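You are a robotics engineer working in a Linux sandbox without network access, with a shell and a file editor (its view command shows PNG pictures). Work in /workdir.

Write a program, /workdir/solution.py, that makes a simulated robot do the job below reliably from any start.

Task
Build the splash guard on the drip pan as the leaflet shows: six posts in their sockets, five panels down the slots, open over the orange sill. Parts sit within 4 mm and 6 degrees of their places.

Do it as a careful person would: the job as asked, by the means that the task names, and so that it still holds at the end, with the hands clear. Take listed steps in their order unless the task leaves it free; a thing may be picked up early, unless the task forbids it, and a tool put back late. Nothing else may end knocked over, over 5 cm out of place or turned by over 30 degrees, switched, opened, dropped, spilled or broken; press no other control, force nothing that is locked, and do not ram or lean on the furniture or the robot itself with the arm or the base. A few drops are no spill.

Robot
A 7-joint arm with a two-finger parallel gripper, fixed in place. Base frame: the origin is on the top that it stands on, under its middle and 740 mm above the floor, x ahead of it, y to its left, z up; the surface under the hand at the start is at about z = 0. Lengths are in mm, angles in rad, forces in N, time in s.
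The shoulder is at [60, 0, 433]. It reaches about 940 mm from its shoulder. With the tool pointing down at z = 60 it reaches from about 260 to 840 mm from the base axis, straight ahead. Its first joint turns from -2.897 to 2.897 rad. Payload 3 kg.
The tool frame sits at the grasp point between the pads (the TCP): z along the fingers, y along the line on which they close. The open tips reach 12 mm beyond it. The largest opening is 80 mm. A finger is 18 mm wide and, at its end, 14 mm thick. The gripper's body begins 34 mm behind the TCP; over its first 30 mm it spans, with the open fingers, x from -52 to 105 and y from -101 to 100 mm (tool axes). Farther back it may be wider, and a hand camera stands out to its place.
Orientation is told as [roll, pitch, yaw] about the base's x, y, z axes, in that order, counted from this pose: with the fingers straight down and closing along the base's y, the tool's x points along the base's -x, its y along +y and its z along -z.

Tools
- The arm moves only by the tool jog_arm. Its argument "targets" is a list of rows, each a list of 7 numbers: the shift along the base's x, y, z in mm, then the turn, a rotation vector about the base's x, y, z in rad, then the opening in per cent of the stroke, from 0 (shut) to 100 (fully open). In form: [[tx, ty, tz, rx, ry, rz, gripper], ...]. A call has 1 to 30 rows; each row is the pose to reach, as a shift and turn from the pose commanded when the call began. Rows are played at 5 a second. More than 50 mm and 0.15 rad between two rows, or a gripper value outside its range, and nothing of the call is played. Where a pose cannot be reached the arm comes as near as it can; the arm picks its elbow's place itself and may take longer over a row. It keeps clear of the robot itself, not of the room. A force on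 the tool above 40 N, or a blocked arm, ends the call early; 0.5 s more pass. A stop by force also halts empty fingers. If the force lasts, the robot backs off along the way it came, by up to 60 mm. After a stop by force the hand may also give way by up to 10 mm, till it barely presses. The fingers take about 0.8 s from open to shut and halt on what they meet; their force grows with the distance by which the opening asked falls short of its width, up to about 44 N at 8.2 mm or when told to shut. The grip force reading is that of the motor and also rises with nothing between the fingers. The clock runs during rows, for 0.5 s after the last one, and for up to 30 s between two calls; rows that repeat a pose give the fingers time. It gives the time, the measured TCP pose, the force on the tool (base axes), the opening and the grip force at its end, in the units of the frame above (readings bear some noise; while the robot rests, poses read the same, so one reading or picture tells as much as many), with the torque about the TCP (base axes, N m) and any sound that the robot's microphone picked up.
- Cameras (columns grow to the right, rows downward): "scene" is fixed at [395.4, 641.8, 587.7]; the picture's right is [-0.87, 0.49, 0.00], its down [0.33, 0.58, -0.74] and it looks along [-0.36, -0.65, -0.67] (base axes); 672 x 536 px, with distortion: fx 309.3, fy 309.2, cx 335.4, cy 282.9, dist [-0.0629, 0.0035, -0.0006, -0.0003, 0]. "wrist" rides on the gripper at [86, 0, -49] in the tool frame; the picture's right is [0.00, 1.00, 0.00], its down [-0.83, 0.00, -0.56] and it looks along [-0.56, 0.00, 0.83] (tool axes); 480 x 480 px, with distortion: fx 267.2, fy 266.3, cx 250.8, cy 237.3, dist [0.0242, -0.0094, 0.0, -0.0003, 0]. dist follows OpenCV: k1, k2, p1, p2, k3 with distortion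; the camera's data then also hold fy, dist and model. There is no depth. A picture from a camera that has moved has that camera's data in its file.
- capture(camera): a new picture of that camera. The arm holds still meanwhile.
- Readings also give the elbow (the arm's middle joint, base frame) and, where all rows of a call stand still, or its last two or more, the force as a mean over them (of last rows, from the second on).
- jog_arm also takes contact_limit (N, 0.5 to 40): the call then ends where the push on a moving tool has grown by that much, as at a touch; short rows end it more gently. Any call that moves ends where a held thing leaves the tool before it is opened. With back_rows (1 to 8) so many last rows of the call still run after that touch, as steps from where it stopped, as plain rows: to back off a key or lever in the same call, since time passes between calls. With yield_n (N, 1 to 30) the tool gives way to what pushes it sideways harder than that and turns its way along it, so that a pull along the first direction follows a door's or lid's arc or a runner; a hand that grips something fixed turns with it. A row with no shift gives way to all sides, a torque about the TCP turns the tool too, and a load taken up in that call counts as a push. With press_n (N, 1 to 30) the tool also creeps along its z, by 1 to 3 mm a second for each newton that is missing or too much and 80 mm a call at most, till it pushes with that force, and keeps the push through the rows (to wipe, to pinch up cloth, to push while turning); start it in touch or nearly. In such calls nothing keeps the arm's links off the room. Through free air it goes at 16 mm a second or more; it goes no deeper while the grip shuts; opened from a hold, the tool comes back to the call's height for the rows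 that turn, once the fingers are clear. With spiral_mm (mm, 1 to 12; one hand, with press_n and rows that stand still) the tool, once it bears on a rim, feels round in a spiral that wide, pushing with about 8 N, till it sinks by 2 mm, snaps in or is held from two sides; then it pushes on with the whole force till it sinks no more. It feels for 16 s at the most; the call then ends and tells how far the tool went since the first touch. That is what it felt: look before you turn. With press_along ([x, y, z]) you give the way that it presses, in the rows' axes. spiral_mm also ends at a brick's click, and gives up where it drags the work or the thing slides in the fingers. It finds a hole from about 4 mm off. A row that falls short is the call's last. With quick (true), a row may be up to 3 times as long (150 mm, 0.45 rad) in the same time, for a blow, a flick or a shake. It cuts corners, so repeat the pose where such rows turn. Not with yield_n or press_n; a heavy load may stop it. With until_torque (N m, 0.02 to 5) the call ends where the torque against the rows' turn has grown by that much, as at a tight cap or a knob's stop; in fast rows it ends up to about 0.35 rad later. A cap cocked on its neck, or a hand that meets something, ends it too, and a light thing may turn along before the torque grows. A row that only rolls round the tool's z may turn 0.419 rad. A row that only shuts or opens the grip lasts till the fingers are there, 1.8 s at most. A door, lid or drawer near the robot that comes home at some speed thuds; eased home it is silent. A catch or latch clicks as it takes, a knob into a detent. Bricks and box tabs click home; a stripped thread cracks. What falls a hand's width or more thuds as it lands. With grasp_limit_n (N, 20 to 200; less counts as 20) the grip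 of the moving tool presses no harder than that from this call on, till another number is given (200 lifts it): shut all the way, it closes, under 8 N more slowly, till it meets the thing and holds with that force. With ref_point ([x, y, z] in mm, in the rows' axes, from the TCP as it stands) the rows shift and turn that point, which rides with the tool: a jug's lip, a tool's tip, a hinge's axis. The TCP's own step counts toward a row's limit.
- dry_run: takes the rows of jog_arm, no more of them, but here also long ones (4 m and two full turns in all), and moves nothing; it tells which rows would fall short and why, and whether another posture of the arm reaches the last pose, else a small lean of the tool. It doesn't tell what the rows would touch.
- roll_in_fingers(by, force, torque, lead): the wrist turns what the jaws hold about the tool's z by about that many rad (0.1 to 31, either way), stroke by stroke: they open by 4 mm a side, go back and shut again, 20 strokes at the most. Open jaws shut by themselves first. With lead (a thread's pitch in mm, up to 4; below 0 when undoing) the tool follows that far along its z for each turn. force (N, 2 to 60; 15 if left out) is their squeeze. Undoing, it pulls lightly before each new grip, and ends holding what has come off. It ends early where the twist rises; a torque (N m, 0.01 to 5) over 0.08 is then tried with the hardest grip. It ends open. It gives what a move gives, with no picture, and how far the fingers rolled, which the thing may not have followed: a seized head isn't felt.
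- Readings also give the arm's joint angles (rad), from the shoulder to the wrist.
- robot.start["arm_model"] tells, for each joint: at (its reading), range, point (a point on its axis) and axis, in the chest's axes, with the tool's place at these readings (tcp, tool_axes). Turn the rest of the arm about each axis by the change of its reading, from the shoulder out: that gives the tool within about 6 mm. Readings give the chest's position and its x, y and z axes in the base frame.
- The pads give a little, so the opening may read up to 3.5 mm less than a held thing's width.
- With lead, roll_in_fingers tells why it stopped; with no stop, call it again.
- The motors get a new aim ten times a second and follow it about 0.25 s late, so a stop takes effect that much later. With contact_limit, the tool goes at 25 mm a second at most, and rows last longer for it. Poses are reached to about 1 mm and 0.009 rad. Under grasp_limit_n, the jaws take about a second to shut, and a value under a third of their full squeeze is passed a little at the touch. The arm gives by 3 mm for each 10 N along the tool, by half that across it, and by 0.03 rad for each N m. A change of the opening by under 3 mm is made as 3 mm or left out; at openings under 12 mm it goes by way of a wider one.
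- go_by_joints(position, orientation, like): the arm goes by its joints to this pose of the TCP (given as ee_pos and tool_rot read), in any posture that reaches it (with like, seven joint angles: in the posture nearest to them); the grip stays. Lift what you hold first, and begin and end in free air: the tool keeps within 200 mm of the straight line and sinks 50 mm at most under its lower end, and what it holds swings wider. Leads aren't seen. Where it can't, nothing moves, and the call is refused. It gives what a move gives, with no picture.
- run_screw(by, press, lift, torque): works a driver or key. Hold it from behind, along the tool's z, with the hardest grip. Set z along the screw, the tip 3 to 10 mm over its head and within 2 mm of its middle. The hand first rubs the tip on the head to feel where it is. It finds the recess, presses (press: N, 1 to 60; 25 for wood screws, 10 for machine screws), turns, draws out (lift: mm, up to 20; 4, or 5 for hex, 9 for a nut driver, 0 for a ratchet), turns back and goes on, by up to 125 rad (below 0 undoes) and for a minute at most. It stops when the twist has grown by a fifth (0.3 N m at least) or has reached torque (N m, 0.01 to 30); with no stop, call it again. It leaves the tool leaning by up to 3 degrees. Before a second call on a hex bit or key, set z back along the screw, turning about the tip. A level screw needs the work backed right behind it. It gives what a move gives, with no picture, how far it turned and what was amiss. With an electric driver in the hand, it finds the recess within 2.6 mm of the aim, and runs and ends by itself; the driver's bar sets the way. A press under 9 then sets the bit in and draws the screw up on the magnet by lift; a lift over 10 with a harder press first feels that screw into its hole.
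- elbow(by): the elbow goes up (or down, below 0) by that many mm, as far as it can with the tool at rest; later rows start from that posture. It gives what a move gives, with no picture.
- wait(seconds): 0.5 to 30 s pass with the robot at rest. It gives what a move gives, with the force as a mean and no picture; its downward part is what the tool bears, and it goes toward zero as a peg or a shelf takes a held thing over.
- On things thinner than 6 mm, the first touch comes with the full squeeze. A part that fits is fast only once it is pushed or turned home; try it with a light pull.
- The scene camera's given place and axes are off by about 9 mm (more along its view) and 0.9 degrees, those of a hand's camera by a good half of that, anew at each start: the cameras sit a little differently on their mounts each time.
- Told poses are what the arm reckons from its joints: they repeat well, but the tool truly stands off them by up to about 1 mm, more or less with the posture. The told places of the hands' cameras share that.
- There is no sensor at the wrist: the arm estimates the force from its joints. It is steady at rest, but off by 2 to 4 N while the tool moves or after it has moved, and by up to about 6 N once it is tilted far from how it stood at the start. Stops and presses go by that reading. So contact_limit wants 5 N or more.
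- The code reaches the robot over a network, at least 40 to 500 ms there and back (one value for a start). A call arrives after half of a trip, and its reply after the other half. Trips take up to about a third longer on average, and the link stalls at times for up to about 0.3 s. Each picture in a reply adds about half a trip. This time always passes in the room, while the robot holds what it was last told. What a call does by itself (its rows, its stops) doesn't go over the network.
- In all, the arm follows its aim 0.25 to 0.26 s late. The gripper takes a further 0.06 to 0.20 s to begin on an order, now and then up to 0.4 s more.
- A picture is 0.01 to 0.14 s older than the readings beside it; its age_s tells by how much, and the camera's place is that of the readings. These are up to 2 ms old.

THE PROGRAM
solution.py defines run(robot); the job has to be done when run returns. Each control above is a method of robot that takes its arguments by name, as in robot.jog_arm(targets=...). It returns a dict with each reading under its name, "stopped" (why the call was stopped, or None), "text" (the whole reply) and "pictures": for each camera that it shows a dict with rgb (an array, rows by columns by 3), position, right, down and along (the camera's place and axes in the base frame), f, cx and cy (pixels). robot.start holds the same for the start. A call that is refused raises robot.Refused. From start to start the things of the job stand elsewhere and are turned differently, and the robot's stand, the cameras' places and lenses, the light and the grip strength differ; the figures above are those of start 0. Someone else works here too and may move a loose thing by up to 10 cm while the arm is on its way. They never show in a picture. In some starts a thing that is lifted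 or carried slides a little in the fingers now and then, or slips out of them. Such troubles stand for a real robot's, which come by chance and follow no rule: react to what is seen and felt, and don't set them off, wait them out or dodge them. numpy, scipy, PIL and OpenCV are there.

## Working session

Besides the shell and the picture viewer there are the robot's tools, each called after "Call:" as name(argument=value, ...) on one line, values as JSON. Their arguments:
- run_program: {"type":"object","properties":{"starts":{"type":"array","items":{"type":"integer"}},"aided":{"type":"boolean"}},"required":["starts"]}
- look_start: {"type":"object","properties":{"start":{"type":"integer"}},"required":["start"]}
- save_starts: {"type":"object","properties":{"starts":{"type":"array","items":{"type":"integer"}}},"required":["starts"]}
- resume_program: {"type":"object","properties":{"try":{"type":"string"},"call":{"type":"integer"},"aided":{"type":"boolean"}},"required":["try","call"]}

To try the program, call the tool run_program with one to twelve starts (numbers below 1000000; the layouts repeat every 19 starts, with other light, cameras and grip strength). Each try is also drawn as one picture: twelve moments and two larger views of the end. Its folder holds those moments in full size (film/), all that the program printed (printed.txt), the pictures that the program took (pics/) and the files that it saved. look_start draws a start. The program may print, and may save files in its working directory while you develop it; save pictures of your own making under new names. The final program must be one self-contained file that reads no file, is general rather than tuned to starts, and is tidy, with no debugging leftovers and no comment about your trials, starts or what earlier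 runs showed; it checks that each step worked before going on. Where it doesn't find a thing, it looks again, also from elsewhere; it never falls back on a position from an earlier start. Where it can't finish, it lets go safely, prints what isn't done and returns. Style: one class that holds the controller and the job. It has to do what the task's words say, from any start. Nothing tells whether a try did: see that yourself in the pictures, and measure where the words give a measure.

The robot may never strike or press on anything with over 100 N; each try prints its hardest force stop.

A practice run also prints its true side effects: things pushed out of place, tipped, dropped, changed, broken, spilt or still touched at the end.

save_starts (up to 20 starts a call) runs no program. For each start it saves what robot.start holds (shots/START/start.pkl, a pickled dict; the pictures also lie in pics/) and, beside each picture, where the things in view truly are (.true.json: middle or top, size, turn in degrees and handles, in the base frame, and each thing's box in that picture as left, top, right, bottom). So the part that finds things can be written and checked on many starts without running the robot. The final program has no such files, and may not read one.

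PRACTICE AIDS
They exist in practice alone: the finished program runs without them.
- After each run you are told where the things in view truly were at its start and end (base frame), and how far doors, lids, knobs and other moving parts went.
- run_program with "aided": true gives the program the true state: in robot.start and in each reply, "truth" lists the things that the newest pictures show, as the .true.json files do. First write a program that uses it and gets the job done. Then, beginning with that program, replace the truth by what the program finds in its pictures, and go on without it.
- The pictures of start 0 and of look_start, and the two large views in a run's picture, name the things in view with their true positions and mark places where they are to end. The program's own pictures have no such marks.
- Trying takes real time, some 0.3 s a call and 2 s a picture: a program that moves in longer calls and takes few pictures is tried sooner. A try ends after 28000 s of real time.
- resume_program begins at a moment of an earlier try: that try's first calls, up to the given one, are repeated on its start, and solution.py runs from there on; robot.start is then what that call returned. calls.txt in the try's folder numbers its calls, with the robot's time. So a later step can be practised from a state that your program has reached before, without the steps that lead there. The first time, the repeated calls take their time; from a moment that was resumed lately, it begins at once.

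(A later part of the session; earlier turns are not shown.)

```bash
cd /workdir && cat src/22_panel.py src/23_held.py src/24_fallen.py src/25_kinds.py
```

```text
# ---------------------------------------------------------------- panels
# A panel's frame lies in the middle of its top edge, x along it, z up.

HALVES = [upright((0, 0, 0), k * np.pi) for k in range(2)]
EDGE_HALF = PANEL_LENGTH / 2 - PANEL_CHAMFER
PANEL_TOP = np.concatenate([segment((-EDGE_HALF + 2, side * PANEL_THICK / 2, 0),
                                    (EDGE_HALF - 2, side * PANEL_THICK / 2, 0), (0, side, 0), 24) for side in (-1, 1)])


def spot_panel_tops(view, frame, half_x, half_y, most):
    """Frames and marks of the bright top edges that lie about along the frame's x, best first."""
    step = 0.75
    offsets = plan_grid(pose(), PANEL_LENGTH / 2 + 6, 6, step)
    template = (np.clip((PANEL_THICK / 2 - np.abs(offsets[..., 1])) / step + 0.5, 0, 1)
                * np.clip((PANEL_LENGTH / 2 - 1 - np.abs(offsets[..., 0])) / step + 0.5, 0, 1))
    rows, columns = np.array(template.shape) // 2
    found = []
    for yaw in np.radians(np.arange(-4.5, 4.6, 1.5)):
        turned = frame @ upright((0, 0, 0), yaw)
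        grid = plan_grid(turned, half_x + columns * step, half_y + rows * step, step)
        flat, covered = rectify(view, view.white, grid)
        ridge = cv2.morphologyEx(flat, cv2.MORPH_TOPHAT, np.ones((11, 1)))
        score = (match(np.minimum(ridge, 0.2), template, 0.015) * covered)[rows:-rows, columns:-columns]
        grid, best = grid[rows:-rows, columns:-columns], score.argmax(1)
        for row, _ in peaks(score.max(1, keepdims=True), 15 / step, 0.35, most + 2):
            found.append((pose(grid[row, best[row]], turned[:3, :3]), score[row, best[row]]))
    tops = []
    for top, mark in sorted(found, key=lambda item: -item[1]):
        if all(abs((top[:3, 3] - other[:3, 3]) @ frame[:3, 1]) > 15 for other, _ in tops):
            tops.append((top, mark))
    return tops[:most]


def fit_panel_top(view, frame):
    """The top edge's exact line at the given height, and the share of its outline that shows."""
    frame, borne = fit_edges(view, view.white, PANEL_TOP, frame, (0.01, 2, 0.01, 1e-4, 1e-4, 0.03), (2.5, 1.5), 0.02)
    return frame, borne.mean()


# ---------------------------------------------------------------- a part in the fingers
# A silhouette is a list of features that count equally; a feature is a list of edges that all have to show.

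def post_silhouette(eye):
    """A post as seen from above and aside: its flanks, the near rim of its shoulder and its top."""
    facing = math.atan2(eye[1], eye[0])
    grazing = math.acos(min(POST_RADIUS / np.hypot(*eye[:2]), 1.0))
    flanks = [segment(POST_RADIUS * heading(angle) - 28 * UP, POST_RADIUS * heading(angle) - (POST_BODY - 2) * UP,
                      heading(angle), 14) for angle in (facing - grazing, facing + grazing)]
    angles = facing + np.linspace(-1.15, 1.15, 25)
    shoulder = arc(POST_RADIUS, angles[np.abs((angles + np.pi / 3) % (2 * np.pi / 3) - np.pi / 3) > 0.36], -POST_BODY)
    return [[np.concatenate(flanks)], [shoulder], [POST_TOP[::2]]]


def panel_silhouette(eye):
    """The strip that a panel's narrow faces show to an eye in its plane: its long sides, its ends and its bends."""
    half = np.array([(PANEL_LENGTH / 2, 0, PANEL_CHAMFER - PANEL_HEIGHT), (PANEL_LENGTH / 2, 0, -PANEL_CHAMFER),
                     (EDGE_HALF, 0, 0)])
    corners = np.vstack([half * (-1, 1, 1), half[::-1]])
    bearings = np.arctan2(corners[:, 0] - eye[0], eye[2] - corners[:, 2])
    corners = corners[bearings.argmin():bearings.argmax() + 1]
    rim = np.concatenate([np.linspace(a, b, 50) for a, b in zip(corners, corners[1:])])
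    bearings = np.arctan2(rim[:, 0] - eye[0], eye[2] - rim[:, 2])
    side = np.array([0.0, 1.0, 0.0])

    def flanks(first, last, count):
        wanted = np.linspace(first, last, count)
        points = np.stack([np.interp(wanted, bearings, coordinate) for coordinate in rim.T], 1)
        tangents = np.c_[np.cos(wanted), 0 * wanted, np.sin(wanted)]
        return [outline(points + way * side * PANEL_THICK / 2, tangents, way * side) for way in (-1, 1)]

    def across(corner):
        return segment(corner - 0.8 * side, corner + 0.8 * side, (1, 0, 0), 3)

    first, last = bearings[[0, -1]]
    bends = [across(corner) for corner in corners[1:-1] if np.linalg.norm(corner - eye) < 110]
    return [flanks(first + 0.05, last - 0.05, 24), flanks(first + 0.012, first + 0.04, 4) + [across(corners[0])],
            flanks(last - 0.04, last - 0.012, 4) + [across(corners[-1])]] + ([[np.concatenate(bends)]] if bends else [])


def face_silhouette(_):
    """A panel as seen from one of its faces."""
    return [[moved(PANEL_LYING, edge)] for edge in (np.concatenate(PANEL_RIM[::2]), PANEL_RIM[1], PANEL_RIM[3])]


def fit_held(view, kind, held):
    """A part's frame in the tool's after it may have slid between the pads, and how clearly (0 to 1) it shows there."""
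    image = np.log(cv2.GaussianBlur(view.rgb, (0, 0), 0.8) + 15)
    features = [[moved(held, edge) for edge in feature]
                for feature in kind.silhouette(apply(inverse(view.tool @ held), view.frame[:3, 3]))]
    features = features[:1] + [feature for feature in features[1:]
                               if in_picture(view, project(view, apply(view.tool, feature[-1][:, 0])), 6).any()]
    edges = [edge for feature in features for edge in feature]
    edge, spread = np.concatenate(edges), np.array(kind.slack)

    def marks(slides, reach):
        spins, shifts = view.tool[:3, :3] @ turn(slides[:, 3:]), apply(view.tool, slides[:, :3])
        on, along = (project(view, points @ spins.transpose(0, 2, 1) + shifts[:, None])
                     for points in (edge[:, 0], edge[:, 0] + 0.1 * edge[:, 1]))
        across = reach * (along - on)[..., ::-1] * (1, -1) / (np.linalg.norm(along - on, axis=2, keepdims=True) + 1e-9)
        steps = np.linalg.norm(sample(image, on - across) - sample(image, on + across), axis=2)
        means = edge_means(steps / (steps + kind.contrast), edges)
        return np.minimum.reduceat(means, np.cumsum([0] + [len(feature) for feature in features[:-1]]), axis=1).mean(1)

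    random, kept = np.random.default_rng(0), np.zeros((1, 6))
    for width, count, reach in ((1.0, 16000, 3.0), (0.25, 6000, 2.5), (0.1, 3000, 2.0),
                                (0.04, 1500, 1.5), (0.02, 1000, 1.5)):
        scatter = width * spread * random.normal(size=(count, 6)) * random.uniform(0.1, 1.3, (count, 1))
        trials = np.vstack([kept, kept[random.integers(len(kept), size=count)] + scatter])
        kept = trials[np.argsort(0.05 * np.linalg.norm(trials / spread, axis=1) - marks(trials, reach))[:50]]
    tool, _ = fit_edges(view, view.rgb, edge, nudged(view.tool, kept[0]),
                        (0.7, 0.5, 0.7, 0.01, 0.007, 0.004), (1.5,), 1.2)
    return inverse(view.tool) @ tool @ held, marks(kept[:1], 1.5)[0]


# ---------------------------------------------------------------- a part that has fallen
# Its lying frame is in its middle: x along it (a post's from foot to top), y across it, z up.
# POST_LYING and PANEL_LYING place that frame in the part's own.
# Its rim is a list of sides; on a round part, a sample's z tells how far a slanting view moves it along x.

POST_HALF = (POST_BODY + POST_FOOT) / 2
POST_LYING = pose(-POST_HALF * UP, turn([0, -np.pi / 2, 0]))
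PANEL_LYING = pose(-PANEL_HEIGHT / 2 * UP, turn([np.pi / 2, 0, 0]))
PANEL_FACE = plan_grid(pose(), 60, 40, 10).reshape(-1, 3)
PRESS_POINTS = np.array([(0, 0, 0), (44, 0, 0), (-44, 0, 0), (0, 26, 0), (0, -26, 0)], float)
POST_RIM = [segment((-30, POST_RADIUS, 0), (48, POST_RADIUS, 0), (0, 1, 0), 18),
            segment((-30, -POST_RADIUS, 0), (48, -POST_RADIUS, 0), (0, -1, 0), 18),
            segment((POST_HALF, -5, 11), (POST_HALF, 5, 11), (1, 0, 0), 6),
            np.concatenate([segment((-50, 7, -4), (-41, 7, -8), (0, 1, 0), 6),
                            segment((-50, -7, -4), (-41, -7, -8), (0, -1, 0), 6),
                            segment((-POST_HALF, -2, -4), (-POST_HALF, 2, -4), (-1, 0, 0), 3)])]
PANEL_RIM = [moved(half, side) for half in HALVES for side in (
    segment((-EDGE_HALF, PANEL_HEIGHT / 2, 0), (EDGE_HALF, PANEL_HEIGHT / 2, 0), (0, 1, 0), 18),
    segment((PANEL_LENGTH / 2, -36, 0), (PANEL_LENGTH / 2, 36, 0), (1, 0, 0), 12))]


def rim_pixels(view, kind, trials, points):
    """For each trial frame: where the view shows these points of a part that lies there."""
    along, across, slant = trials[:, :3, 0], trials[:, :3, 1], 0.0
    if kind.is_round:
        sight = trials[:, :3, 3] - view.frame[:3, 3]
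        across = np.cross(along, sight)
        length = np.linalg.norm(across, axis=1, keepdims=True) + 1e-9
        across, slant = across / length, np.abs((along * sight).sum(1, keepdims=True)) / length
    return project(view, trials[:, None, :3, 3] + points @ np.stack([along, across, slant * along], 1))


def rim_colour(view, kind, image, trials, reach):
    """For each trial frame and each side of the rim: how much, up to 1, the part's colour stands out there."""
    sides = [side[1::3] for side in kind.rim]
    rim = np.concatenate(sides)
    inner, outer = (rim_pixels(view, kind, trials, rim[:, 0] + way * reach * rim[:, 2]) for way in (-1, 1))
    steps = np.tanh((sample(image, inner) - sample(image, outer)) / kind.rim_contrast)
    return edge_means(steps * in_picture(view, outer), sides)


def rim_sharpness(view, kind, image, trials, reach):
    """For each trial frame and each side of the rim: how clearly, up to 1, an edge of any colour runs there."""
    rim = np.concatenate(kind.rim)
    on = rim_pixels(view, kind, trials, rim[:, 0])
    along = rim_pixels(view, kind, trials, rim[:, 0] + rim[:, 1]) - on
    along *= reach / (np.linalg.norm(along, axis=2, keepdims=True) + 1e-9)
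    over, beside = (np.linalg.norm(sample(image, on + way) - sample(image, on - way), axis=2)
                    for way in (along[..., ::-1] * (1, -1), along))
    return edge_means(np.tanh(np.maximum(over - beside, 0) / 0.12) * in_picture(view, on), kind.rim)


def resting_frames(kind, centre, half, count, random):
    """A spread of the ways in which a part may have come to rest: flat, aslant, leaning or on edge."""
    roll, pitch = np.where(random.random((2, count)) < [[0.6], [0.15]], random.uniform(-1.75, 1.75, (2, count)),
                           0.3 * random.normal(size=(2, count)) * random.random((2, count)))
    frames = np.tile(np.eye(4), (count, 1, 1))
    frames[:, :3, :3] = Rotation.from_euler("xyz", np.c_[roll, pitch, random.uniform(-np.pi, np.pi, count)]).as_matrix()
    frames[:, :2, 3] = centre[:2] + random.uniform(-half, half, (count, 2))
    frames[:, 2, 3] = np.abs(frames[:, 2, :3]) @ kind.extent + kind.thickness / 2 + random.triangular(0, 8, 36, count)
    return frames


def search_fallen(views, kind, centre, half, is_free, random):
    """The frame of a part that two of the views show near the centre, where is_free allows, and its mark."""
    images = {rim_colour: [cv2.GaussianBlur(getattr(view, kind.channel), (0, 0), 1.0) for view in views],
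              rim_sharpness: [np.log(cv2.GaussianBlur(view.rgb, (0, 0), 0.9) + 15) for view in views]}
    count = 20000

    def outcome(test, trials, reach, strictness=0.25):
        """How the test turns out in the best views; the stricter, the more the worst side counts."""
        batches = [trials[k:k + count] for k in range(0, len(trials), count)]
        sides = np.array([np.vstack([test(view, kind, image, batch, reach) for batch in batches])
                          for view, image in zip(views, images[test])])
        each = np.sort((1 - strictness) * sides.mean(2) + strictness * sides.min(2), 0)
        return 0.5 * each[-2] + 0.5 * np.maximum(each[-3:], 0).mean(0)

    def marks(trials, reach, strictness=0.25):
        colour = outcome(rim_colour, trials, max(reach, 3.0))
        return colour if reach > 5 else 0.4 * colour + 0.6 * outcome(rim_sharpness, trials, max(reach, 1.5), strictness)

    trials = resting_frames(kind, centre, half, 60000 + int(6 * half ** 2), random)
    for reach, keep in ((11.0, 2000), (9.0, 1000), (7.0, 500), (5.0, 200), (3.5, 80), (2.5, 30), (1.5, 15), (1.0, 8)):
        trials = trials[is_free(trials)]
        if not len(trials):
            return None, 0.0
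        trials = trials[np.argsort(-marks(trials, reach))[:100 * keep]]
        cells = np.c_[trials[:, :3, 3] / 50, np.abs(trials[:, :3, 0]), np.abs(trials[:, :3, 2]) * (not kind.is_round)]
        kept = trials[np.sort(np.unique(np.round(1.25 * cells), axis=0, return_index=True)[1])[:keep]]
        kept = np.concatenate([kept, kept @ HALVES[1]])
        scatter = reach * random.normal(size=(count, 6)) * random.uniform(0.05, 1, (count, 1))
        trials = kept[random.integers(len(kept), size=count)]
        trials[:, :3, :3] = trials[:, :3, :3] @ turn(scatter[:, 3:] * (0.025, 0.018, 0.015))
        trials[:, :3, 3] += 0.8 * scatter[:, :3]
        trials = np.concatenate([kept, trials])
    final = marks(kept, 2.5, 1.0)
    best = kept[final.argmax()]
    along, normal = best[:3, 0], UP if kind.is_round else best[:3, 2] * np.sign(best[2, 2])
    across = np.cross(normal, along) / np.linalg.norm(np.cross(normal, along))
    return pose(best[:3, 3], np.c_[along, across, np.cross(along, across)]), final.max()


def locate_disc(view, frame, half):
    """The frame of the empty socket that shows within half of the given one, or None."""
    grid = plan_grid(frame, half + 16, half + 16, 1.0)
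    for spot in peaks(disc_scores(view, grid, 1.0)[16:-16, 16:-16], 1, 0.35, 1):
        disc, borne = fit_edges(view, view.gray, disc_samples([0]) - outline(SOCKET_PLACES[0], 0, 0),
                                pose(grid[16:-16, 16:-16][spot], frame[:3, :3]),
                                (2, 2, 0.01, 1e-4, 1e-4, 1e-4), (2.5, 1.5), 3)
        if borne.mean() > 0.7:
            return disc
    return None


def locate_post(view, frame, half):
    """The frame of the post whose top shows within half of the given one, or None."""
    for top, _ in spot_post_tops(view, frame[:3, 3], half, 1):
        top, share = fit_post_top(view, top)
        if share > 0.5:
            return min((top @ third for third in THIRDS), key=lambda turned: gap(turned, frame)[1])
    return None


def locate_panel(view, frame, half):
    """The frame of the panel whose top edge shows within half of the given one's line, or None."""
    for top, mark in spot_panel_tops(view, frame, 1, half, 1):
        top, share = fit_panel_top(view, top)
        if share > 0.5 and mark > 0.5:
            return shifted(top, top[:3, 0] * ((frame[:3, 3] - top[:3, 3]) @ top[:3, 0]))
    return None


def standing_posts(view, centre):
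    tops = [fit_post_top(view, top) for top, _ in spot_post_tops(view, centre, 190, 10)]
    return [top for top, share in tops if share > 0.5]


def standing_panels(view, rack):
    tops = [fit_panel_top(view, top) for top, mark in spot_panel_tops(view, rack, 40, 140, 7) if mark > 0.5]
    return [top for top, share in tops if share > 0.8]


# ---------------------------------------------------------------- the kinds of part
# turns: the part's symmetries. grasps: tool frames in the part's frame. points, corners: its upper body and its ends.
# entry: how deep it goes into its seat. drops: from how high it may be let go. hover, step_back, step_aside: from
# where the seat is sighted. slack: how it may slide in the fingers. store: the box round its full stock.
# stock: the frames of the parts that stand ready, or None till they are looked for. placed: the filled seats.

def post_kind():
    styles = [(yaw, tilt) for tilt in np.radians([0, 12, -12, 22, -22, 32, 42]) for yaw in (np.pi / 3, 0.0)]
    ring = POST_RADIUS * heading(np.arange(8) * np.pi / 4)
    return Record(name="post", turns=THIRDS, thickness=2 * POST_RADIUS, opening=44.0, entry=POST_FOOT,
                  seats=[socket @ pose(UP * POST_BODY) for socket in SOCKETS],
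                  grasps=[third @ hand_pose(-12 * UP, yaw, tilt) for yaw, tilt in styles for third in THIRDS],
                  grasp_costs=np.repeat([6 * abs(tilt) + 2 * (tilt < 0) + 0.5 * (yaw == 0) for yaw, tilt in styles], 3),
                  points=np.vstack([ring - depth * UP for depth in (0, 20, 40, 60, 80)]),
                  corners=np.array([0 * UP, -2 * POST_HALF * UP]),
                  drops=(0.0,), hover=62.0, step_back=30.0, step_aside=0.0,
                  dithers=[(0, 0), (0, 0), (1.5, 0), (-0.8, 1.3), (-0.8, -1.3)], press_at=(0, 0),
                  locate=locate_post, silhouette=post_silhouette, contrast=0.5, slack=(4, 0.5, 4, 0.004, 0.07, 0.003),
                  lying=POST_LYING, is_round=True, extent=(45, 0, 0), rim=POST_RIM, channel="is_blue", rim_contrast=0.6,
                  store=[(-382, -62, 0), (-228, 52, HOLDER_TOP_Z)], stock=None, placed=set())


def panel_kind():
    styles = [(0, 0), (12, 0), (-18, 0), (34, 0), (-34, 0), (18, 15), (34, 15), (18, 30), (34, 30), (34, 42),
              (52, 32), (52, 44), (59, 45), (54, 55), (57, 0)]
    middles = (SOCKET_PLACES[:-1] + SOCKET_PLACES[1:]) / 2
    return Record(name="panel", turns=HALVES, thickness=PANEL_THICK, opening=26.0, entry=POST_BODY,
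                  seats=[upright(middle + UP * PANEL_HEIGHT, (k + 2) * np.pi / 3) for k, middle in enumerate(middles)],
                  grasps=[half @ hand_pose((offset, 0, -6 if offset > 55 else -9), 0.0, math.radians(tilt))
                          for offset, tilt in styles for half in HALVES],
                  grasp_costs=np.repeat([abs(offset) / 12 + tilt / 10 for offset, tilt in styles], 2),
                  points=np.array(list(product(np.linspace(-0.5, 0.5, 11) * PANEL_LENGTH, [0], (0, -20, -40, -60)))),
                  corners=np.array([(end * PANEL_LENGTH / 2, 0, -z) for end in (-1, 1) for z in (0, PANEL_HEIGHT)]),
                  drops=(0.0, 10.0, 20.0, 30.0), hover=107.0, step_back=0.0, step_aside=40.0,
                  dithers=[(0, 0), (0, 0), (2, 0), (-2, 0), (0, 2), (0, -2), (4, 0), (-4, 0)], press_at=(0, 35, -35, 0),
                  locate=locate_panel, silhouette=panel_silhouette, contrast=0.15,
                  slack=(4, 0.5, 4, 0.004, 0.07, 0.003),
                  lying=PANEL_LYING, is_round=False, extent=(PANEL_LENGTH / 2, PANEL_HEIGHT / 2, 0), rim=PANEL_RIM,
                  channel="pale", rim_contrast=0.12,
                  store=[(237, -120, 0), (363, 112, RACK_TOP_Z)], stock=None, placed=set())


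def pinched_kind(panels):
    """A panel that is held across its long edges, with the fingers pointing at its face."""
    upside_down = pose(-PANEL_HEIGHT * UP, turn([np.pi, 0, 0]))
    return Record(**{**vars(panels), "turns": HALVES + [half @ upside_down for half in HALVES],
                     "thickness": PANEL_HEIGHT - 1, "drops": (44.0, 52.0, 60.0, 68.0), "step_aside": 0.0,
                     "silhouette": face_silhouette, "slack": (4, 0.5, 2, 0.03, 0.06, 0.01)})
```

```bash
cd /workdir && cat src/30_motion.py; cat dev/off.py; cat dev/mk.py
```

```text
# ---------------------------------------------------------------- the controller and the job

class Setback(Exception):
    """A step did not work; the job may look again and retry it."""


class OutOfReach(Setback):
    """The arm has no way to where a step needs it."""


class GuardBuilder:
    """Drives the arm and builds the guard."""

    CLEAR_Z = 128.0     # nothing on the board stands higher

    def __init__(self, robot):
        self.robot = robot
        self.setbacks = (Setback, robot.Refused, ValueError, cv2.error)     # the last two: a fit that breaks down
        self.chain = arm_chain(robot.start)
        self.note(robot.start)
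        self.aim = self.tool
        self.opening = min(self.width, STROKE)
        self.mount = inverse(self.tool) @ camera_frame(robot.start["pictures"]["wrist"])
        self.mount_error = np.zeros(6)
        self.board = self.board_doubt = None
        self.pan = None
        self.calibrated = False
        self.posts, self.panels = post_kind(), panel_kind()
        self.pinched = pinched_kind(self.panels)
        self.held = None
        self.lost_at = None
        self.misses = []
        self.random = np.random.default_rng(0)

    # ------------------------------------------------------------ moving

    def note(self, reply):
        self.tool = pose(reply["ee_pos"], Rotation.from_euler("xyz", reply["tool_rot"]).as_matrix() @ DOWNWARD)
        self.joints = np.array(reply["joint angles"], float)
        self.force = np.array(reply["wrist_force"], float)
        self.width = reply["gripper_width"]
        self.stopped = reply["stopped"]

    def rows_to(self, targets, step):
        """Poses that lead from the present aim through the targets in straight lines."""
        poses, start = [], self.aim
        for target in targets:
            distance, angle = gap(start, target)
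            count = max(1, math.ceil(max(distance / step, angle / 0.12)))
            poses += [between(start, target, share) for share in np.arange(1, count + 1) / count]
            start = target
        return poses

    def as_rows(self, poses):
        return [np.r_[frame[:3, 3] - self.aim[:3, 3], turn_vector(frame[:3, :3] @ self.aim[:3, :3].T),
                      100 * self.opening / STROKE].tolist() for frame in poses]

    def shelf_room(self, joints):
        centres, radii = arm_spheres(*forward(self.chain, joints)[1:])
        return (box_distance(apply(inverse(self.board), centres), FIXTURES) - radii).min(1)

    def mind_elbow(self, poses):
        """Swings the elbow aside first if the way through these poses would bring it too near to the shelf."""
        swivels = np.linspace(-0.5, 0.5, 11)
        postures = [self.joints + np.outer(swivels, (1, 0, -1, 0, 0, 0, 0))]
        for frame in [self.tool] + poses[::-2][::-1]:
            postures.append(solve_joints(self.chain, frame[None], postures[-1], 3)[0])
        rooms = np.array([self.shelf_room(joints) for joints in postures[1:]])
        heights = forward(self.chain, postures[1])[1][:, 3, 2]
        now, best = len(swivels) // 2, (np.minimum(rooms.min(0), 22) - 10 * np.abs(swivels)).argmax()
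        if rooms[:, now].min() > 8:
            return
        if rooms[:, best].min() < min(rooms[0, now] - 1, 0):
            raise Setback("the elbow would touch the shelf")
        if best != now and abs(np.sign(np.diff(heights)).sum()) == len(swivels) - 1:
            self.note(self.robot.elbow(by=float(heights[best] - heights[now])))
        elif best != now:
            self.swing(self.aim, postures[1][best])

    def jog(self, *targets, step=35.0, **options):
        """Straight moves; tells whether they ran to their end."""
        poses = self.rows_to(targets, step)
        for first in range(0, len(poses), 30):
            batch = poses[first:first + 30]
            if self.board is not None:
                self.mind_elbow(batch)
            self.note(self.robot.jog_arm(targets=self.as_rows(batch), **options))
            distance, angle = gap(self.tool, batch[-1])
            if self.stopped or distance > (7 if options else 4) or angle > 0.04:
                self.aim = self.tool
                return False
            self.aim = batch[-1]
        return True

    def glide(self, *targets, **options):
        """Straight moves through free air."""
        if not self.jog(*targets, targets[-1], targets[-1], **options):
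            raise Setback(self.stopped or "the hand falls short of its aim")

    def bear_down(self, *targets, **options):
        """Moves while pressing on what lies below; the arm's aim ends as much deeper as it gives."""
        self.jog(self.aim, self.aim, *targets, step=4, press_n=9, press_along=[0, 0, -1], **options)
        self.aim = shifted(self.tool, -2.5 * UP)

    def can_jog(self, *targets):
        return not self.robot.dry_run(targets=self.as_rows(targets)).get("would fall short")

    def set_opening(self, opening):
        self.opening = opening
        self.note(self.robot.jog_arm(targets=self.as_rows([self.aim] * 2)))

    def arm_clearance(self, places, axes):
        """Distance of the arm from the workplace; till the board is found, the wall may stand in any direction."""
        centres, radii = arm_spheres(places, axes)
        if self.board is None:
            reach = np.linalg.norm((centres - self.chain.points[0])[..., :2], axis=-1)
            local = np.stack([0 * reach, reach - 270, centres[..., 2]], -1)
            return (np.minimum(box_distance(local, FIXTURES), centres[..., 2] - self.CLEAR_Z) - radii).min(1)
        local = apply(inverse(self.board), centres) + (0, self.board_doubt, 0)
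        guard = apply(inverse(self.board), self.pan[:3, 3]) + GUARD_BOX
        stores = [kind.store for kind in (self.posts, self.panels) if kind.stock != [] and self.empty_seats(kind)]
        return (box_distance(local, np.vstack([FIXTURES, BENCH, LEAFLET_STEPS, [guard] + stores])) - radii).min(1)

    def own_clearance(self, tools, places, axes):
        """By how much the arm exceeds the distance that the robot keeps from its own body and stand."""
        hand = tools @ np.array([(0, 60, -70, 1), (0, -60, -70, 1), (0, 0, -70, 1), (*CAMERA_AT, 1), (0, 0, 0, 1)]).T
        offsets = hand[:, :3] - self.chain.points[0, :, None]
        column = np.linalg.norm(offsets[:, :2], axis=1) - (141, 141, 141, 120, 120) - 6 * (hand[:, 2] < 160)
        shoulder = np.linalg.norm(offsets, axis=1) - (210, 210, 210, 190, 260)
        wrist = places[:, 4] - places[:, 0]
        left = np.linalg.norm(wrist + np.array([0, -65, 0, 0, 0, 60, 0]) @ axes, axis=1) - 168
        right = np.linalg.norm(wrist + np.array([0, 107, 10, 0, -16, 80, 0]) @ axes, axis=1) - 101
        mast = np.linalg.norm(arm_spheres(places, axes)[0][..., :2] - MAST_AT, axis=2) - 112
        low = np.abs(tools[:, :3] @ np.array([(0, 85, -45, 1), (0, -85, -45, 1), (95, 0, -40, 1)]).T)
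        stand = (low - np.array([[150], [192], [118]])).max(1)
        return np.minimum.reduce([column.min(1), shoulder.min(1), left, 2 * right, mast.min(1), 4 * stand.min(1)])

    def rate_paths(self, paths, extra):
        """For each straight path into free air: the costs of a spread of postures, and their joints at its end."""
        extra = np.broadcast_to(extra, len(paths))
        open_paths = np.isfinite(extra) | (np.arange(len(paths)) == 0)
        costs, joints = self.rate_postures(np.array(paths)[open_paths])
        rows = np.cumsum(open_paths) - 1
        return costs[rows] + extra[:, None], joints[rows]

    def rate_postures(self, paths):
        seeds = np.array([np.vstack([seed_joints(self.chain, path[0]), self.joints]) for path in paths])
        joints, cost = seeds.reshape(-1, 7), 0.0
        for k in range(paths.shape[1]):
            previous = joints
            joints, miss = solve_joints(self.chain, np.repeat(paths[:, k], seeds.shape[1], 0), joints, 5 if k else 22)
            tools, places, axes = forward(self.chain, joints)
            room, own_room = self.arm_clearance(places, axes), self.own_clearance(tools, places, axes)
            margin = np.minimum(joints - self.chain.low, self.chain.high - joints).min(1)
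            here = (np.maximum(60 - room, 0) / 20) ** 2 + (np.maximum(0.3 - margin, 0) / 0.12) ** 2
            here += (np.maximum(1.0 - joints[:, 3], 0) / 0.2) ** 2
            here += (np.maximum(620 - places[:, 3, 2], 0) / 150) ** 2 + np.abs(joints[:, 4]) / 2
            here += (np.maximum(22 - own_room, 0) / 10) ** 2
            if k:
                here += (np.abs(joints - previous).max(1) / 0.35) ** 2
            bad = (miss > 1.5) | (room < 15) | (margin < 0.03) | (own_room < 0)
            cost = np.maximum(cost, np.where(bad, np.inf, here))
        cost = cost + 0.35 * np.abs(joints - self.joints).max(1) + 0.1 * np.abs(joints - self.joints).sum(1)
        return cost.reshape(seeds.shape[:2]), joints.reshape(seeds.shape)

    def swing_faults(self, starts, ends):
        """For moves by the joints: by how many mm each comes too near to something (0 if it is clear)."""
        shares = np.linspace(0, 1, 15)[:, None, None]
        tools, places, axes = forward(self.chain, (starts + shares * (ends - starts)).reshape(-1, 7))
        hull = np.vstack([[(x, y, z) for x in (-32, 32) for y in (-102, 102) for z in (-34, -110)],
                          [(105, 0, -34), (0, 54, 12), (0, -54, 12)]]
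                         + ([apply(self.held.frame, self.held.kind.corners)] if self.held else []))
        points = np.einsum("nij,kj->nki", tools[:, :3, :3], hull) + tools[:, None, :3, 3]
        rooms = [self.arm_clearance(places, axes) - 15, self.own_clearance(tools, places, axes),
                 points[..., 2].min(1) - self.CLEAR_Z]
        if self.board is not None:
            local = apply(inverse(self.board), points)
            beside = np.maximum(np.abs(local[..., 0]) - LEAFLET[-1, 0], local[..., 2] - LEAFLET[-1, 2])
            ahead = 0.88 * (np.interp(local[..., 2], LEAFLET[[0, -1], 2], LEAFLET[[0, -1], 1]) - local[..., 1])
            rooms += [np.maximum(beside, ahead).min(1) - 15, box_distance(local, FIXTURES).min(1) - 25]
        rooms = np.stack(rooms).reshape(len(rooms), len(shares), -1)
        places = tools[:, :3, 3].reshape(len(shares), -1, 3)
        sag = np.minimum(places[0, :, 2], places[-1, :, 2]) - places[..., 2].min(0) - 35
        stray = np.linalg.norm(places - places[0] - shares * (places[-1] - places[0]), axis=2).max(0) - 160
        allowed = np.minimum(np.minimum(rooms[:, 0], rooms[:, -1]), 0)
        faults = np.maximum.reduce([(allowed - rooms.min(1)).max(0) - 2, sag, stray, np.zeros_like(sag)])
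        return faults, rooms[:, -1].min(0)

    def halfway_postures(self, start, end, count):
        """Postures scattered between two others, most with the hand on a raised arc round the column."""
        shares, wildness = self.random.uniform(0.25, 0.75, (count, 1)), np.linspace(0.05, 1, count)[:, None]
        seeds = start + shares * (end - start)
        seeds += wildness * self.random.normal(0, (0.6, 0.4, 0.6, 0.4, 0.6, 0.4, 0.3), (count, 7))
        first, last = forward(self.chain, np.array([start, end]))[0]
        column = self.chain.points[0] * (1, 1, 0)
        polar = [(math.atan2(y, x), math.hypot(x, y), z) for x, y, z in (first[:3, 3] - column, last[:3, 3] - column)]
        scatter = wildness * self.random.uniform((-0.3, -130, -20), (0.3, 130, 160), (count, 3))
        bearing, radius, height = ((1 - shares) * polar[0] + shares * polar[1] + scatter).T
        targets = forward(self.chain, seeds)[0]
        pointing = (1 - shares) * first[:3, 2] + shares * last[:3, 2]
        targets[:, :3, :3] = turn(turn_between(targets[:, :3, 2], pointing)) @ targets[:, :3, :3]
        targets[:, :3, 3] = column + radius[:, None] * heading(bearing) + height[:, None] * UP
        postures = solve_joints(self.chain, targets, seeds, 6)[0]
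        postures[::4] = seeds[::4]
        return np.clip(postures, self.chain.low + (0.15, 0.4, 0.15, 0.5, 0.15, 0.1, 0.1),
                       self.chain.high - (0.15, 0.4, 0.15, 0.1, 0.15, 1.3, 0.1))

    def route(self, start, end, depth=3):
        """Postures that lead clear of everything from one posture to another, or None."""
        if self.swing_faults(start[None], end[None])[0][0] == 0:
            return [end]
        if depth == 0:
            return None
        vias = self.halfway_postures(start, end, 300)
        lean = 1 + forward(self.chain, vias)[0][:, 2, 2]
        first, room = self.swing_faults(np.broadcast_to(start, vias.shape), vias)
        second, _ = self.swing_faults(vias, np.broadcast_to(end, vias.shape))
        length = np.linalg.norm(vias - start, axis=1) + np.linalg.norm(vias - end, axis=1) + 3 * lean
        risk = (first + second) / 10 + 3 * (first + second > 0) + np.maximum(40 - room, 0) / 40
        cost = np.where(room > 8, length + risk, np.inf)
        for k in np.argsort(cost)[:2]:
            outward = np.isfinite(cost[k]) and self.route(start, vias[k], depth - 1)
            onward = outward and self.route(vias[k], end, depth - 1)
            if onward:
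                return outward + onward
        return None

    def tool_at(self, joints):
        return forward(self.chain, joints[None])[0][0]

    def back_off(self):
        """Ends a move that was stopped: goes a little way back towards where it began."""
        reason, origin, self.aim = self.stopped, self.aim, self.tool
        self.jog(between(self.tool, origin, min(1, 60 / (gap(self.tool, origin)[0] + 1))))
        raise Setback(reason)

    def swing(self, target, joints, splits=3):
        """One move by the joints, made in halves if it is long or refused; tells whether it got to that posture."""
        if np.abs(joints - self.joints)[:6].max() < 1.3:
            angles = Rotation.from_matrix(target[:3, :3] @ DOWNWARD).as_euler("xyz")
            try:
                self.note(self.robot.go_by_joints(position=target[:3, 3].tolist(), orientation=angles.tolist(),
                                                  like=joints.tolist()))
            except self.robot.Refused:
                splits -= 1
            else:
                if self.stopped:
                    self.back_off()
                self.aim = target
                return np.abs(joints - self.joints).max() < 0.35
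        halfway = (self.joints + joints) / 2
        return splits > 0 and self.swing(self.tool_at(halfway), halfway, splits) and self.swing(target, joints, splits)

    def travel(self, target, joints):
        """Goes through free air to the target, in the posture given; tells whether it got there."""
        for _ in range(3):
            postures = self.route(self.joints, joints)
            if postures and all(self.swing(self.tool_at(via), via) for via in postures[:-1]):
                return self.swing(target, joints)
        return False

    def path_costs(self, paths, extra):
        """What each path costs in its best posture, with its extra cost."""
        return self.rate_paths(paths, extra)[0].min(1)

    def travel_to_best(self, paths, extra=0.0):
        """Goes to the free end of the cheapest path and tells which one that is."""
        costs, joints = self.rate_paths(paths, extra)
        for _ in range(10):
            k, seed = np.unravel_index(costs.argmin(), costs.shape)
            if not np.isfinite(costs[k, seed]):
                break
            if self.travel(paths[k][-1], joints[k, seed]) and (len(paths[k]) == 1 or self.can_jog(*paths[k][-2::-1])):
                return k
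            costs[k] += np.where(np.abs(joints[k] - joints[k, seed]).max(1) < 0.6, np.inf, 2.0)
        raise OutOfReach("no posture of the arm gets there")

    def seat(self, kind, number):
        return self.pan @ kind.seats[number]

    def empty_seats(self, kind):
        return [number for number in range(len(kind.seats)) if number not in kind.placed]

    def standing_parts(self, kind):
        return (kind.stock or []) + [self.seat(kind, number) for number in kind.placed]

    def obstacles(self, without=None):
        """Points on everything tall that the hand has to keep clear of, but for the part that stands at without."""
        parts = [apply(frame, kind.points) for kind in (self.posts, self.panels) for frame in self.standing_parts(kind)
                 if without is None or np.linalg.norm((frame - without)[:2, 3]) > 10]
        return np.vstack([apply(self.board, LEAFLET), apply(self.pan, SILL)] + parts)

    def ground_under(self, points):
        """The height of the bench, the board or the pan under each point."""
        local = apply(inverse(self.board), points)[..., None, :2]
        over = ((local > GROUND[:, 0, :2]) & (local < GROUND[:, 1, :2])).all(-1)
        apothem = (apply(inverse(self.pan), points) @ heading((np.arange(6) + 0.5) * np.pi / 3).T).max(-1)
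        pan = np.select([apothem < PAN_INSIDE, apothem < PAN_OUTSIDE], [PAN_FLOOR_Z, RIM_Z], 0.0)
        return np.maximum((over * GROUND[:, 1, 2]).max(-1), pan)

    def ground_room(self, frame, points):
        """How far these points of the frame keep above the ground."""
        points = apply(frame, points)
        return (points[:, 2] - self.ground_under(points)).min()

    def crowding(self, tools, without=None, opening=28.0):
        """A cost for how near the hand comes to things in each of these poses."""
        points, boxes = self.obstacles(without), np.vstack([HAND_BOXES, [finger_box(opening)]])
        room = np.array([min(box_distance(apply(inverse(tool), points), boxes).min(),
                             self.ground_room(tool, HAND_POINTS),
                             box_distance(apply(inverse(self.board) @ tool, HAND_POINTS), FIXTURES[-1:]).min() - 25)
                         for tool in tools])
        return np.where(room < 3, np.inf, (np.maximum(18 - room, 0) / 8) ** 2)

    def rise(self, kind, part, tool):
        """How far the hand has to lift the part to be above everything on the board."""
        return self.CLEAR_Z + 8 - np.vstack([apply(tool, HAND_POINTS), apply(part, kind.corners)])[:, 2].min()

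    def lift_path(self, kind, part, grasp):
        """Poses from a grip that draw the part out and lift it into free air, clear of the robot's column."""
        tool = part @ grasp
        free = shifted(tool, 30 * (part[:3, 2] if part[2, 2] > 0.6 else UP))
        offset = (tool[:3, 3] - self.chain.points[0]) * (1, 1, 0)
        away = offset * max(300 / np.linalg.norm(offset) - 1, 0)
        rise = self.rise(kind, part, tool) - (free[2, 3] - tool[2, 3])
        return [tool, free] + [shifted(free, share * (away + UP * rise)) for share in (0.4, 0.7, 1.0)]

    def seat_path(self, kind, seat, held):
        """Poses from the seat up: to just over its mouth, to where the camera sees it, into free air; and a cost.

        Where the hand has no room at the seat itself, the path begins as much higher as the part may drop.
        """
        tool = seat @ inverse(held)
        costs = self.crowding([shifted(tool, UP * drop) for drop in kind.drops], seat) + np.sqrt(kind.drops)
        outward = seat[:3, 1] * np.sign(seat[:3, 1] @ (seat[:3, 3] - self.chain.points[0]))
        aside = kind.step_aside * outward - kind.step_back * tool[:3, 2] * (1, 1, 0)
        return [shifted(tool, UP * kind.drops[costs.argmin()]), shifted(tool, UP * (kind.entry + 7)),
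                shifted(tool, aside + UP * kind.hover),
                shifted(tool, aside + UP * max(118, self.rise(kind, seat, tool)))], costs.min()

    # ------------------------------------------------------------ looking

    def look(self):
        view = make_view(self.robot.capture(camera="wrist")["pictures"]["wrist"], self.mount, self.mount_error)
        self.tool = view.tool
        return view

    def look_at_scene(self):
        return make_view(self.robot.capture(camera="scene")["pictures"]["scene"])

    def look_from(self, eye, yaws, tilt=0.0):
        """A picture with the hand camera at eye(yaw), for whichever of the yaws suits the arm best."""
        tools = [hand_pose((0, 0, 0), yaw, tilt) for yaw in yaws]
        tools = [shifted(tool, eye(yaw) - tool[:3, :3] @ CAMERA_AT) for tool, yaw in zip(tools, yaws)]
        self.travel_to_best([[tool] for tool in tools], 0.0 if self.board is None else self.crowding(tools))
        return self.look()

    def views_of(self, point, height, lead, yaws=ALL_ROUND):
        """Up to three pictures of the point from that much higher and that much short of it, from different sides."""
        for _ in range(3):
            try:
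                view = self.look_from(lambda yaw: point + height * UP - lead * heading(yaw), yaws)
            except OutOfReach:
                return
            yield view
            yaws = yaws[heading(yaws) @ view.tool[:3, 0] > -0.6]
            if not len(yaws):
                return

    def overviews(self):
        """Pairs of pictures in which to look for the kit: as the arm stands, then with the hand looking round."""
        yield [self.look(), self.look_at_scene()]
        centre = self.chain.points[0] * (1, 1, 0) + 320 * UP
        for bearing in (-0.4, 0.4, -1.1):
            yield [self.look_from(lambda yaw: centre + 230 * heading(yaw), [bearing]), self.look_at_scene()]

    def find_board(self):
        """Finds the board by the posts in its holder, first roughly and then from close by."""
        self.board, self.board_doubt = None, 40.0
        for views in self.overviews():
            holder, share = search_holder(views, (450, -50), 550)
            if share > 0.55:
                is_reversed = holder[:3, 3] @ holder[:3, 1] < 0
                self.board = holder @ upright((0, 0, 0), np.pi * is_reversed) @ pose(-HOLDER_AT)
                for _ in range(3):
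                    self.pan = self.board @ pose(PAN_AT)
                    if not self.board_doubt:
                        return
                    self.survey_holder()
                self.board = None
        raise Setback("the kit is not to be seen")

    def calibrate(self):
        """Finds how the hand camera sits on its mount, by rolling the wrist over the pan."""
        middle = self.pan[:3, 3] * (1, 1, 0)
        bearing = math.atan2(*(middle - self.chain.points[0])[1::-1])
        if self.width < STROKE - 1:
            self.set_opening(STROKE)
        self.travel_to_best([[hand_pose(middle + 250 * UP, bearing + turned)] for turned in (-0.8, -0.4, 0.0)])
        views = [self.look()]
        for roll in np.linspace(self.joints[6], max(self.joints[6] - 3.6, self.chain.low[6] + 0.1), 4)[1:]:
            joints = np.r_[self.joints[:6], roll]
            self.travel(self.tool_at(joints), joints)
            views.append(self.look())
        pans = [pan for pan in (search_pan(view, middle, 320, 8, least=3) for view in views) if pan is not None]
        fitted = fit_mount(views, pans[-1] if pans else self.pan)
        if fitted is None:
            raise Setback("the views of the pan do not agree")
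        self.mount_error, pan = fitted
        self.pan = upright(np.r_[pan[:2, 3], RIM_Z], yaw_of(pan))
        self.calibrated = True

"""offline planner harness"""
import pickle,sys,glob,json,os
os.environ['OMP_NUM_THREADS']='1'; os.environ['OPENBLAS_NUM_THREADS']='1'
exec(''.join(open(f).read() for f in sorted(glob.glob('/workdir/src/[1234]*.py'))))
np.set_printoptions(suppress=True,precision=2,linewidth=200)
def truth(s):
    T={}
    cur=None
    for l in open('/workdir/truth.txt'):
        if l.startswith('=='): cur=int(l.split()[1]); continue
        if cur!=s: continue
        name=l[:l.index('[')].strip(); p=eval(l[l.index('['):l.index(']')+1]); yaw=float(l.split(']')[-1].split()[0])
        T.setdefault(name,[]).append((np.array(p),np.radians(yaw)))
    return T
def builder(s):
    st=pickle.load(open(f'/workdir/shots/{s}/start.pkl','rb'))
    b=GuardBuilder(Record(start=st)); T=truth(s)
    p,y=T.get('rd kit board',[(np.array([433,-315,0.]),np.pi) if s==4 else (np.array([529,83,0.]),np.radians(-135))])[0]; b.board=upright(p*(1,1,0),y)
    b.board_doubt=0.
    p,yp=T['nal drip pan'][0]; b.pan=upright(np.r_[p[:2],34],yp+np.radians(300))
    posts=[b.board@upright((x,yy,111),np.radians(25*(3*j+i))) for j,yy in enumerate((-50,40)) for i,x in enumerate((-370,-305,-240))]
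    panels=[b.board@pose((300,yy,88)) for yy in range(-100,93,48)]
    return b,posts,panels
"""python3 dev/mk.py [RUN START CALL] [drops=[('panel',n_placed,height,dx,dy),..]] [stop=N installs] [extra=file] -> dev solution.py"""
import sys,re
exec(open('/workdir/dev/ld.py').read())
a=[x for x in sys.argv[1:] if '=' not in x]; o=dict(x.split('=',1) for x in sys.argv[1:] if '=' in x)
src=''.join(open(f).read() for f in sorted(glob.glob('/workdir/src/*.py')))
t=f"\n\nDROPS={o.get('drops','[]')}\nSTOP={o.get('stop',99)}\n"
if a:
    run,st,call=map(int,a); L=load(run,st); T={}
    for _,_,r in L[:call+1]:
        for x in r.get('truth') or []: T[x['name']]=x
    B,P=T['splash guard kit board'],T['hexagonal drip pan']; pl={'post':[],'panel':[]}
    for l in open(rundir(run,st)+'/printed.txt'):
        m=re.match(r'install@(\d+) == (\w+) (\d)',l)
        if m and int(m[1])<=call: pl[m[2]].append(int(m[3]))
    t+=f"RESUME=({(*B['centre'][:2],B['yaw'])},{(*P['centre'][:2],P['yaw'])},{mount_of(run,st).tolist()},{pl['post']},{pl['panel']})\n"
else: t+="RESUME=None\n"
print(t.strip())
open('/workdir/solution.py','w').write(src+t+open('/workdir/dev/xbase.py').read()+open('/workdir/dev/inject.py').read()+(open(o['extra']).read() if 'extra' in o else '')+open('/workdir/dev/footer.py').read())
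import ast; ast.parse(open('/workdir/solution.py').read())
```

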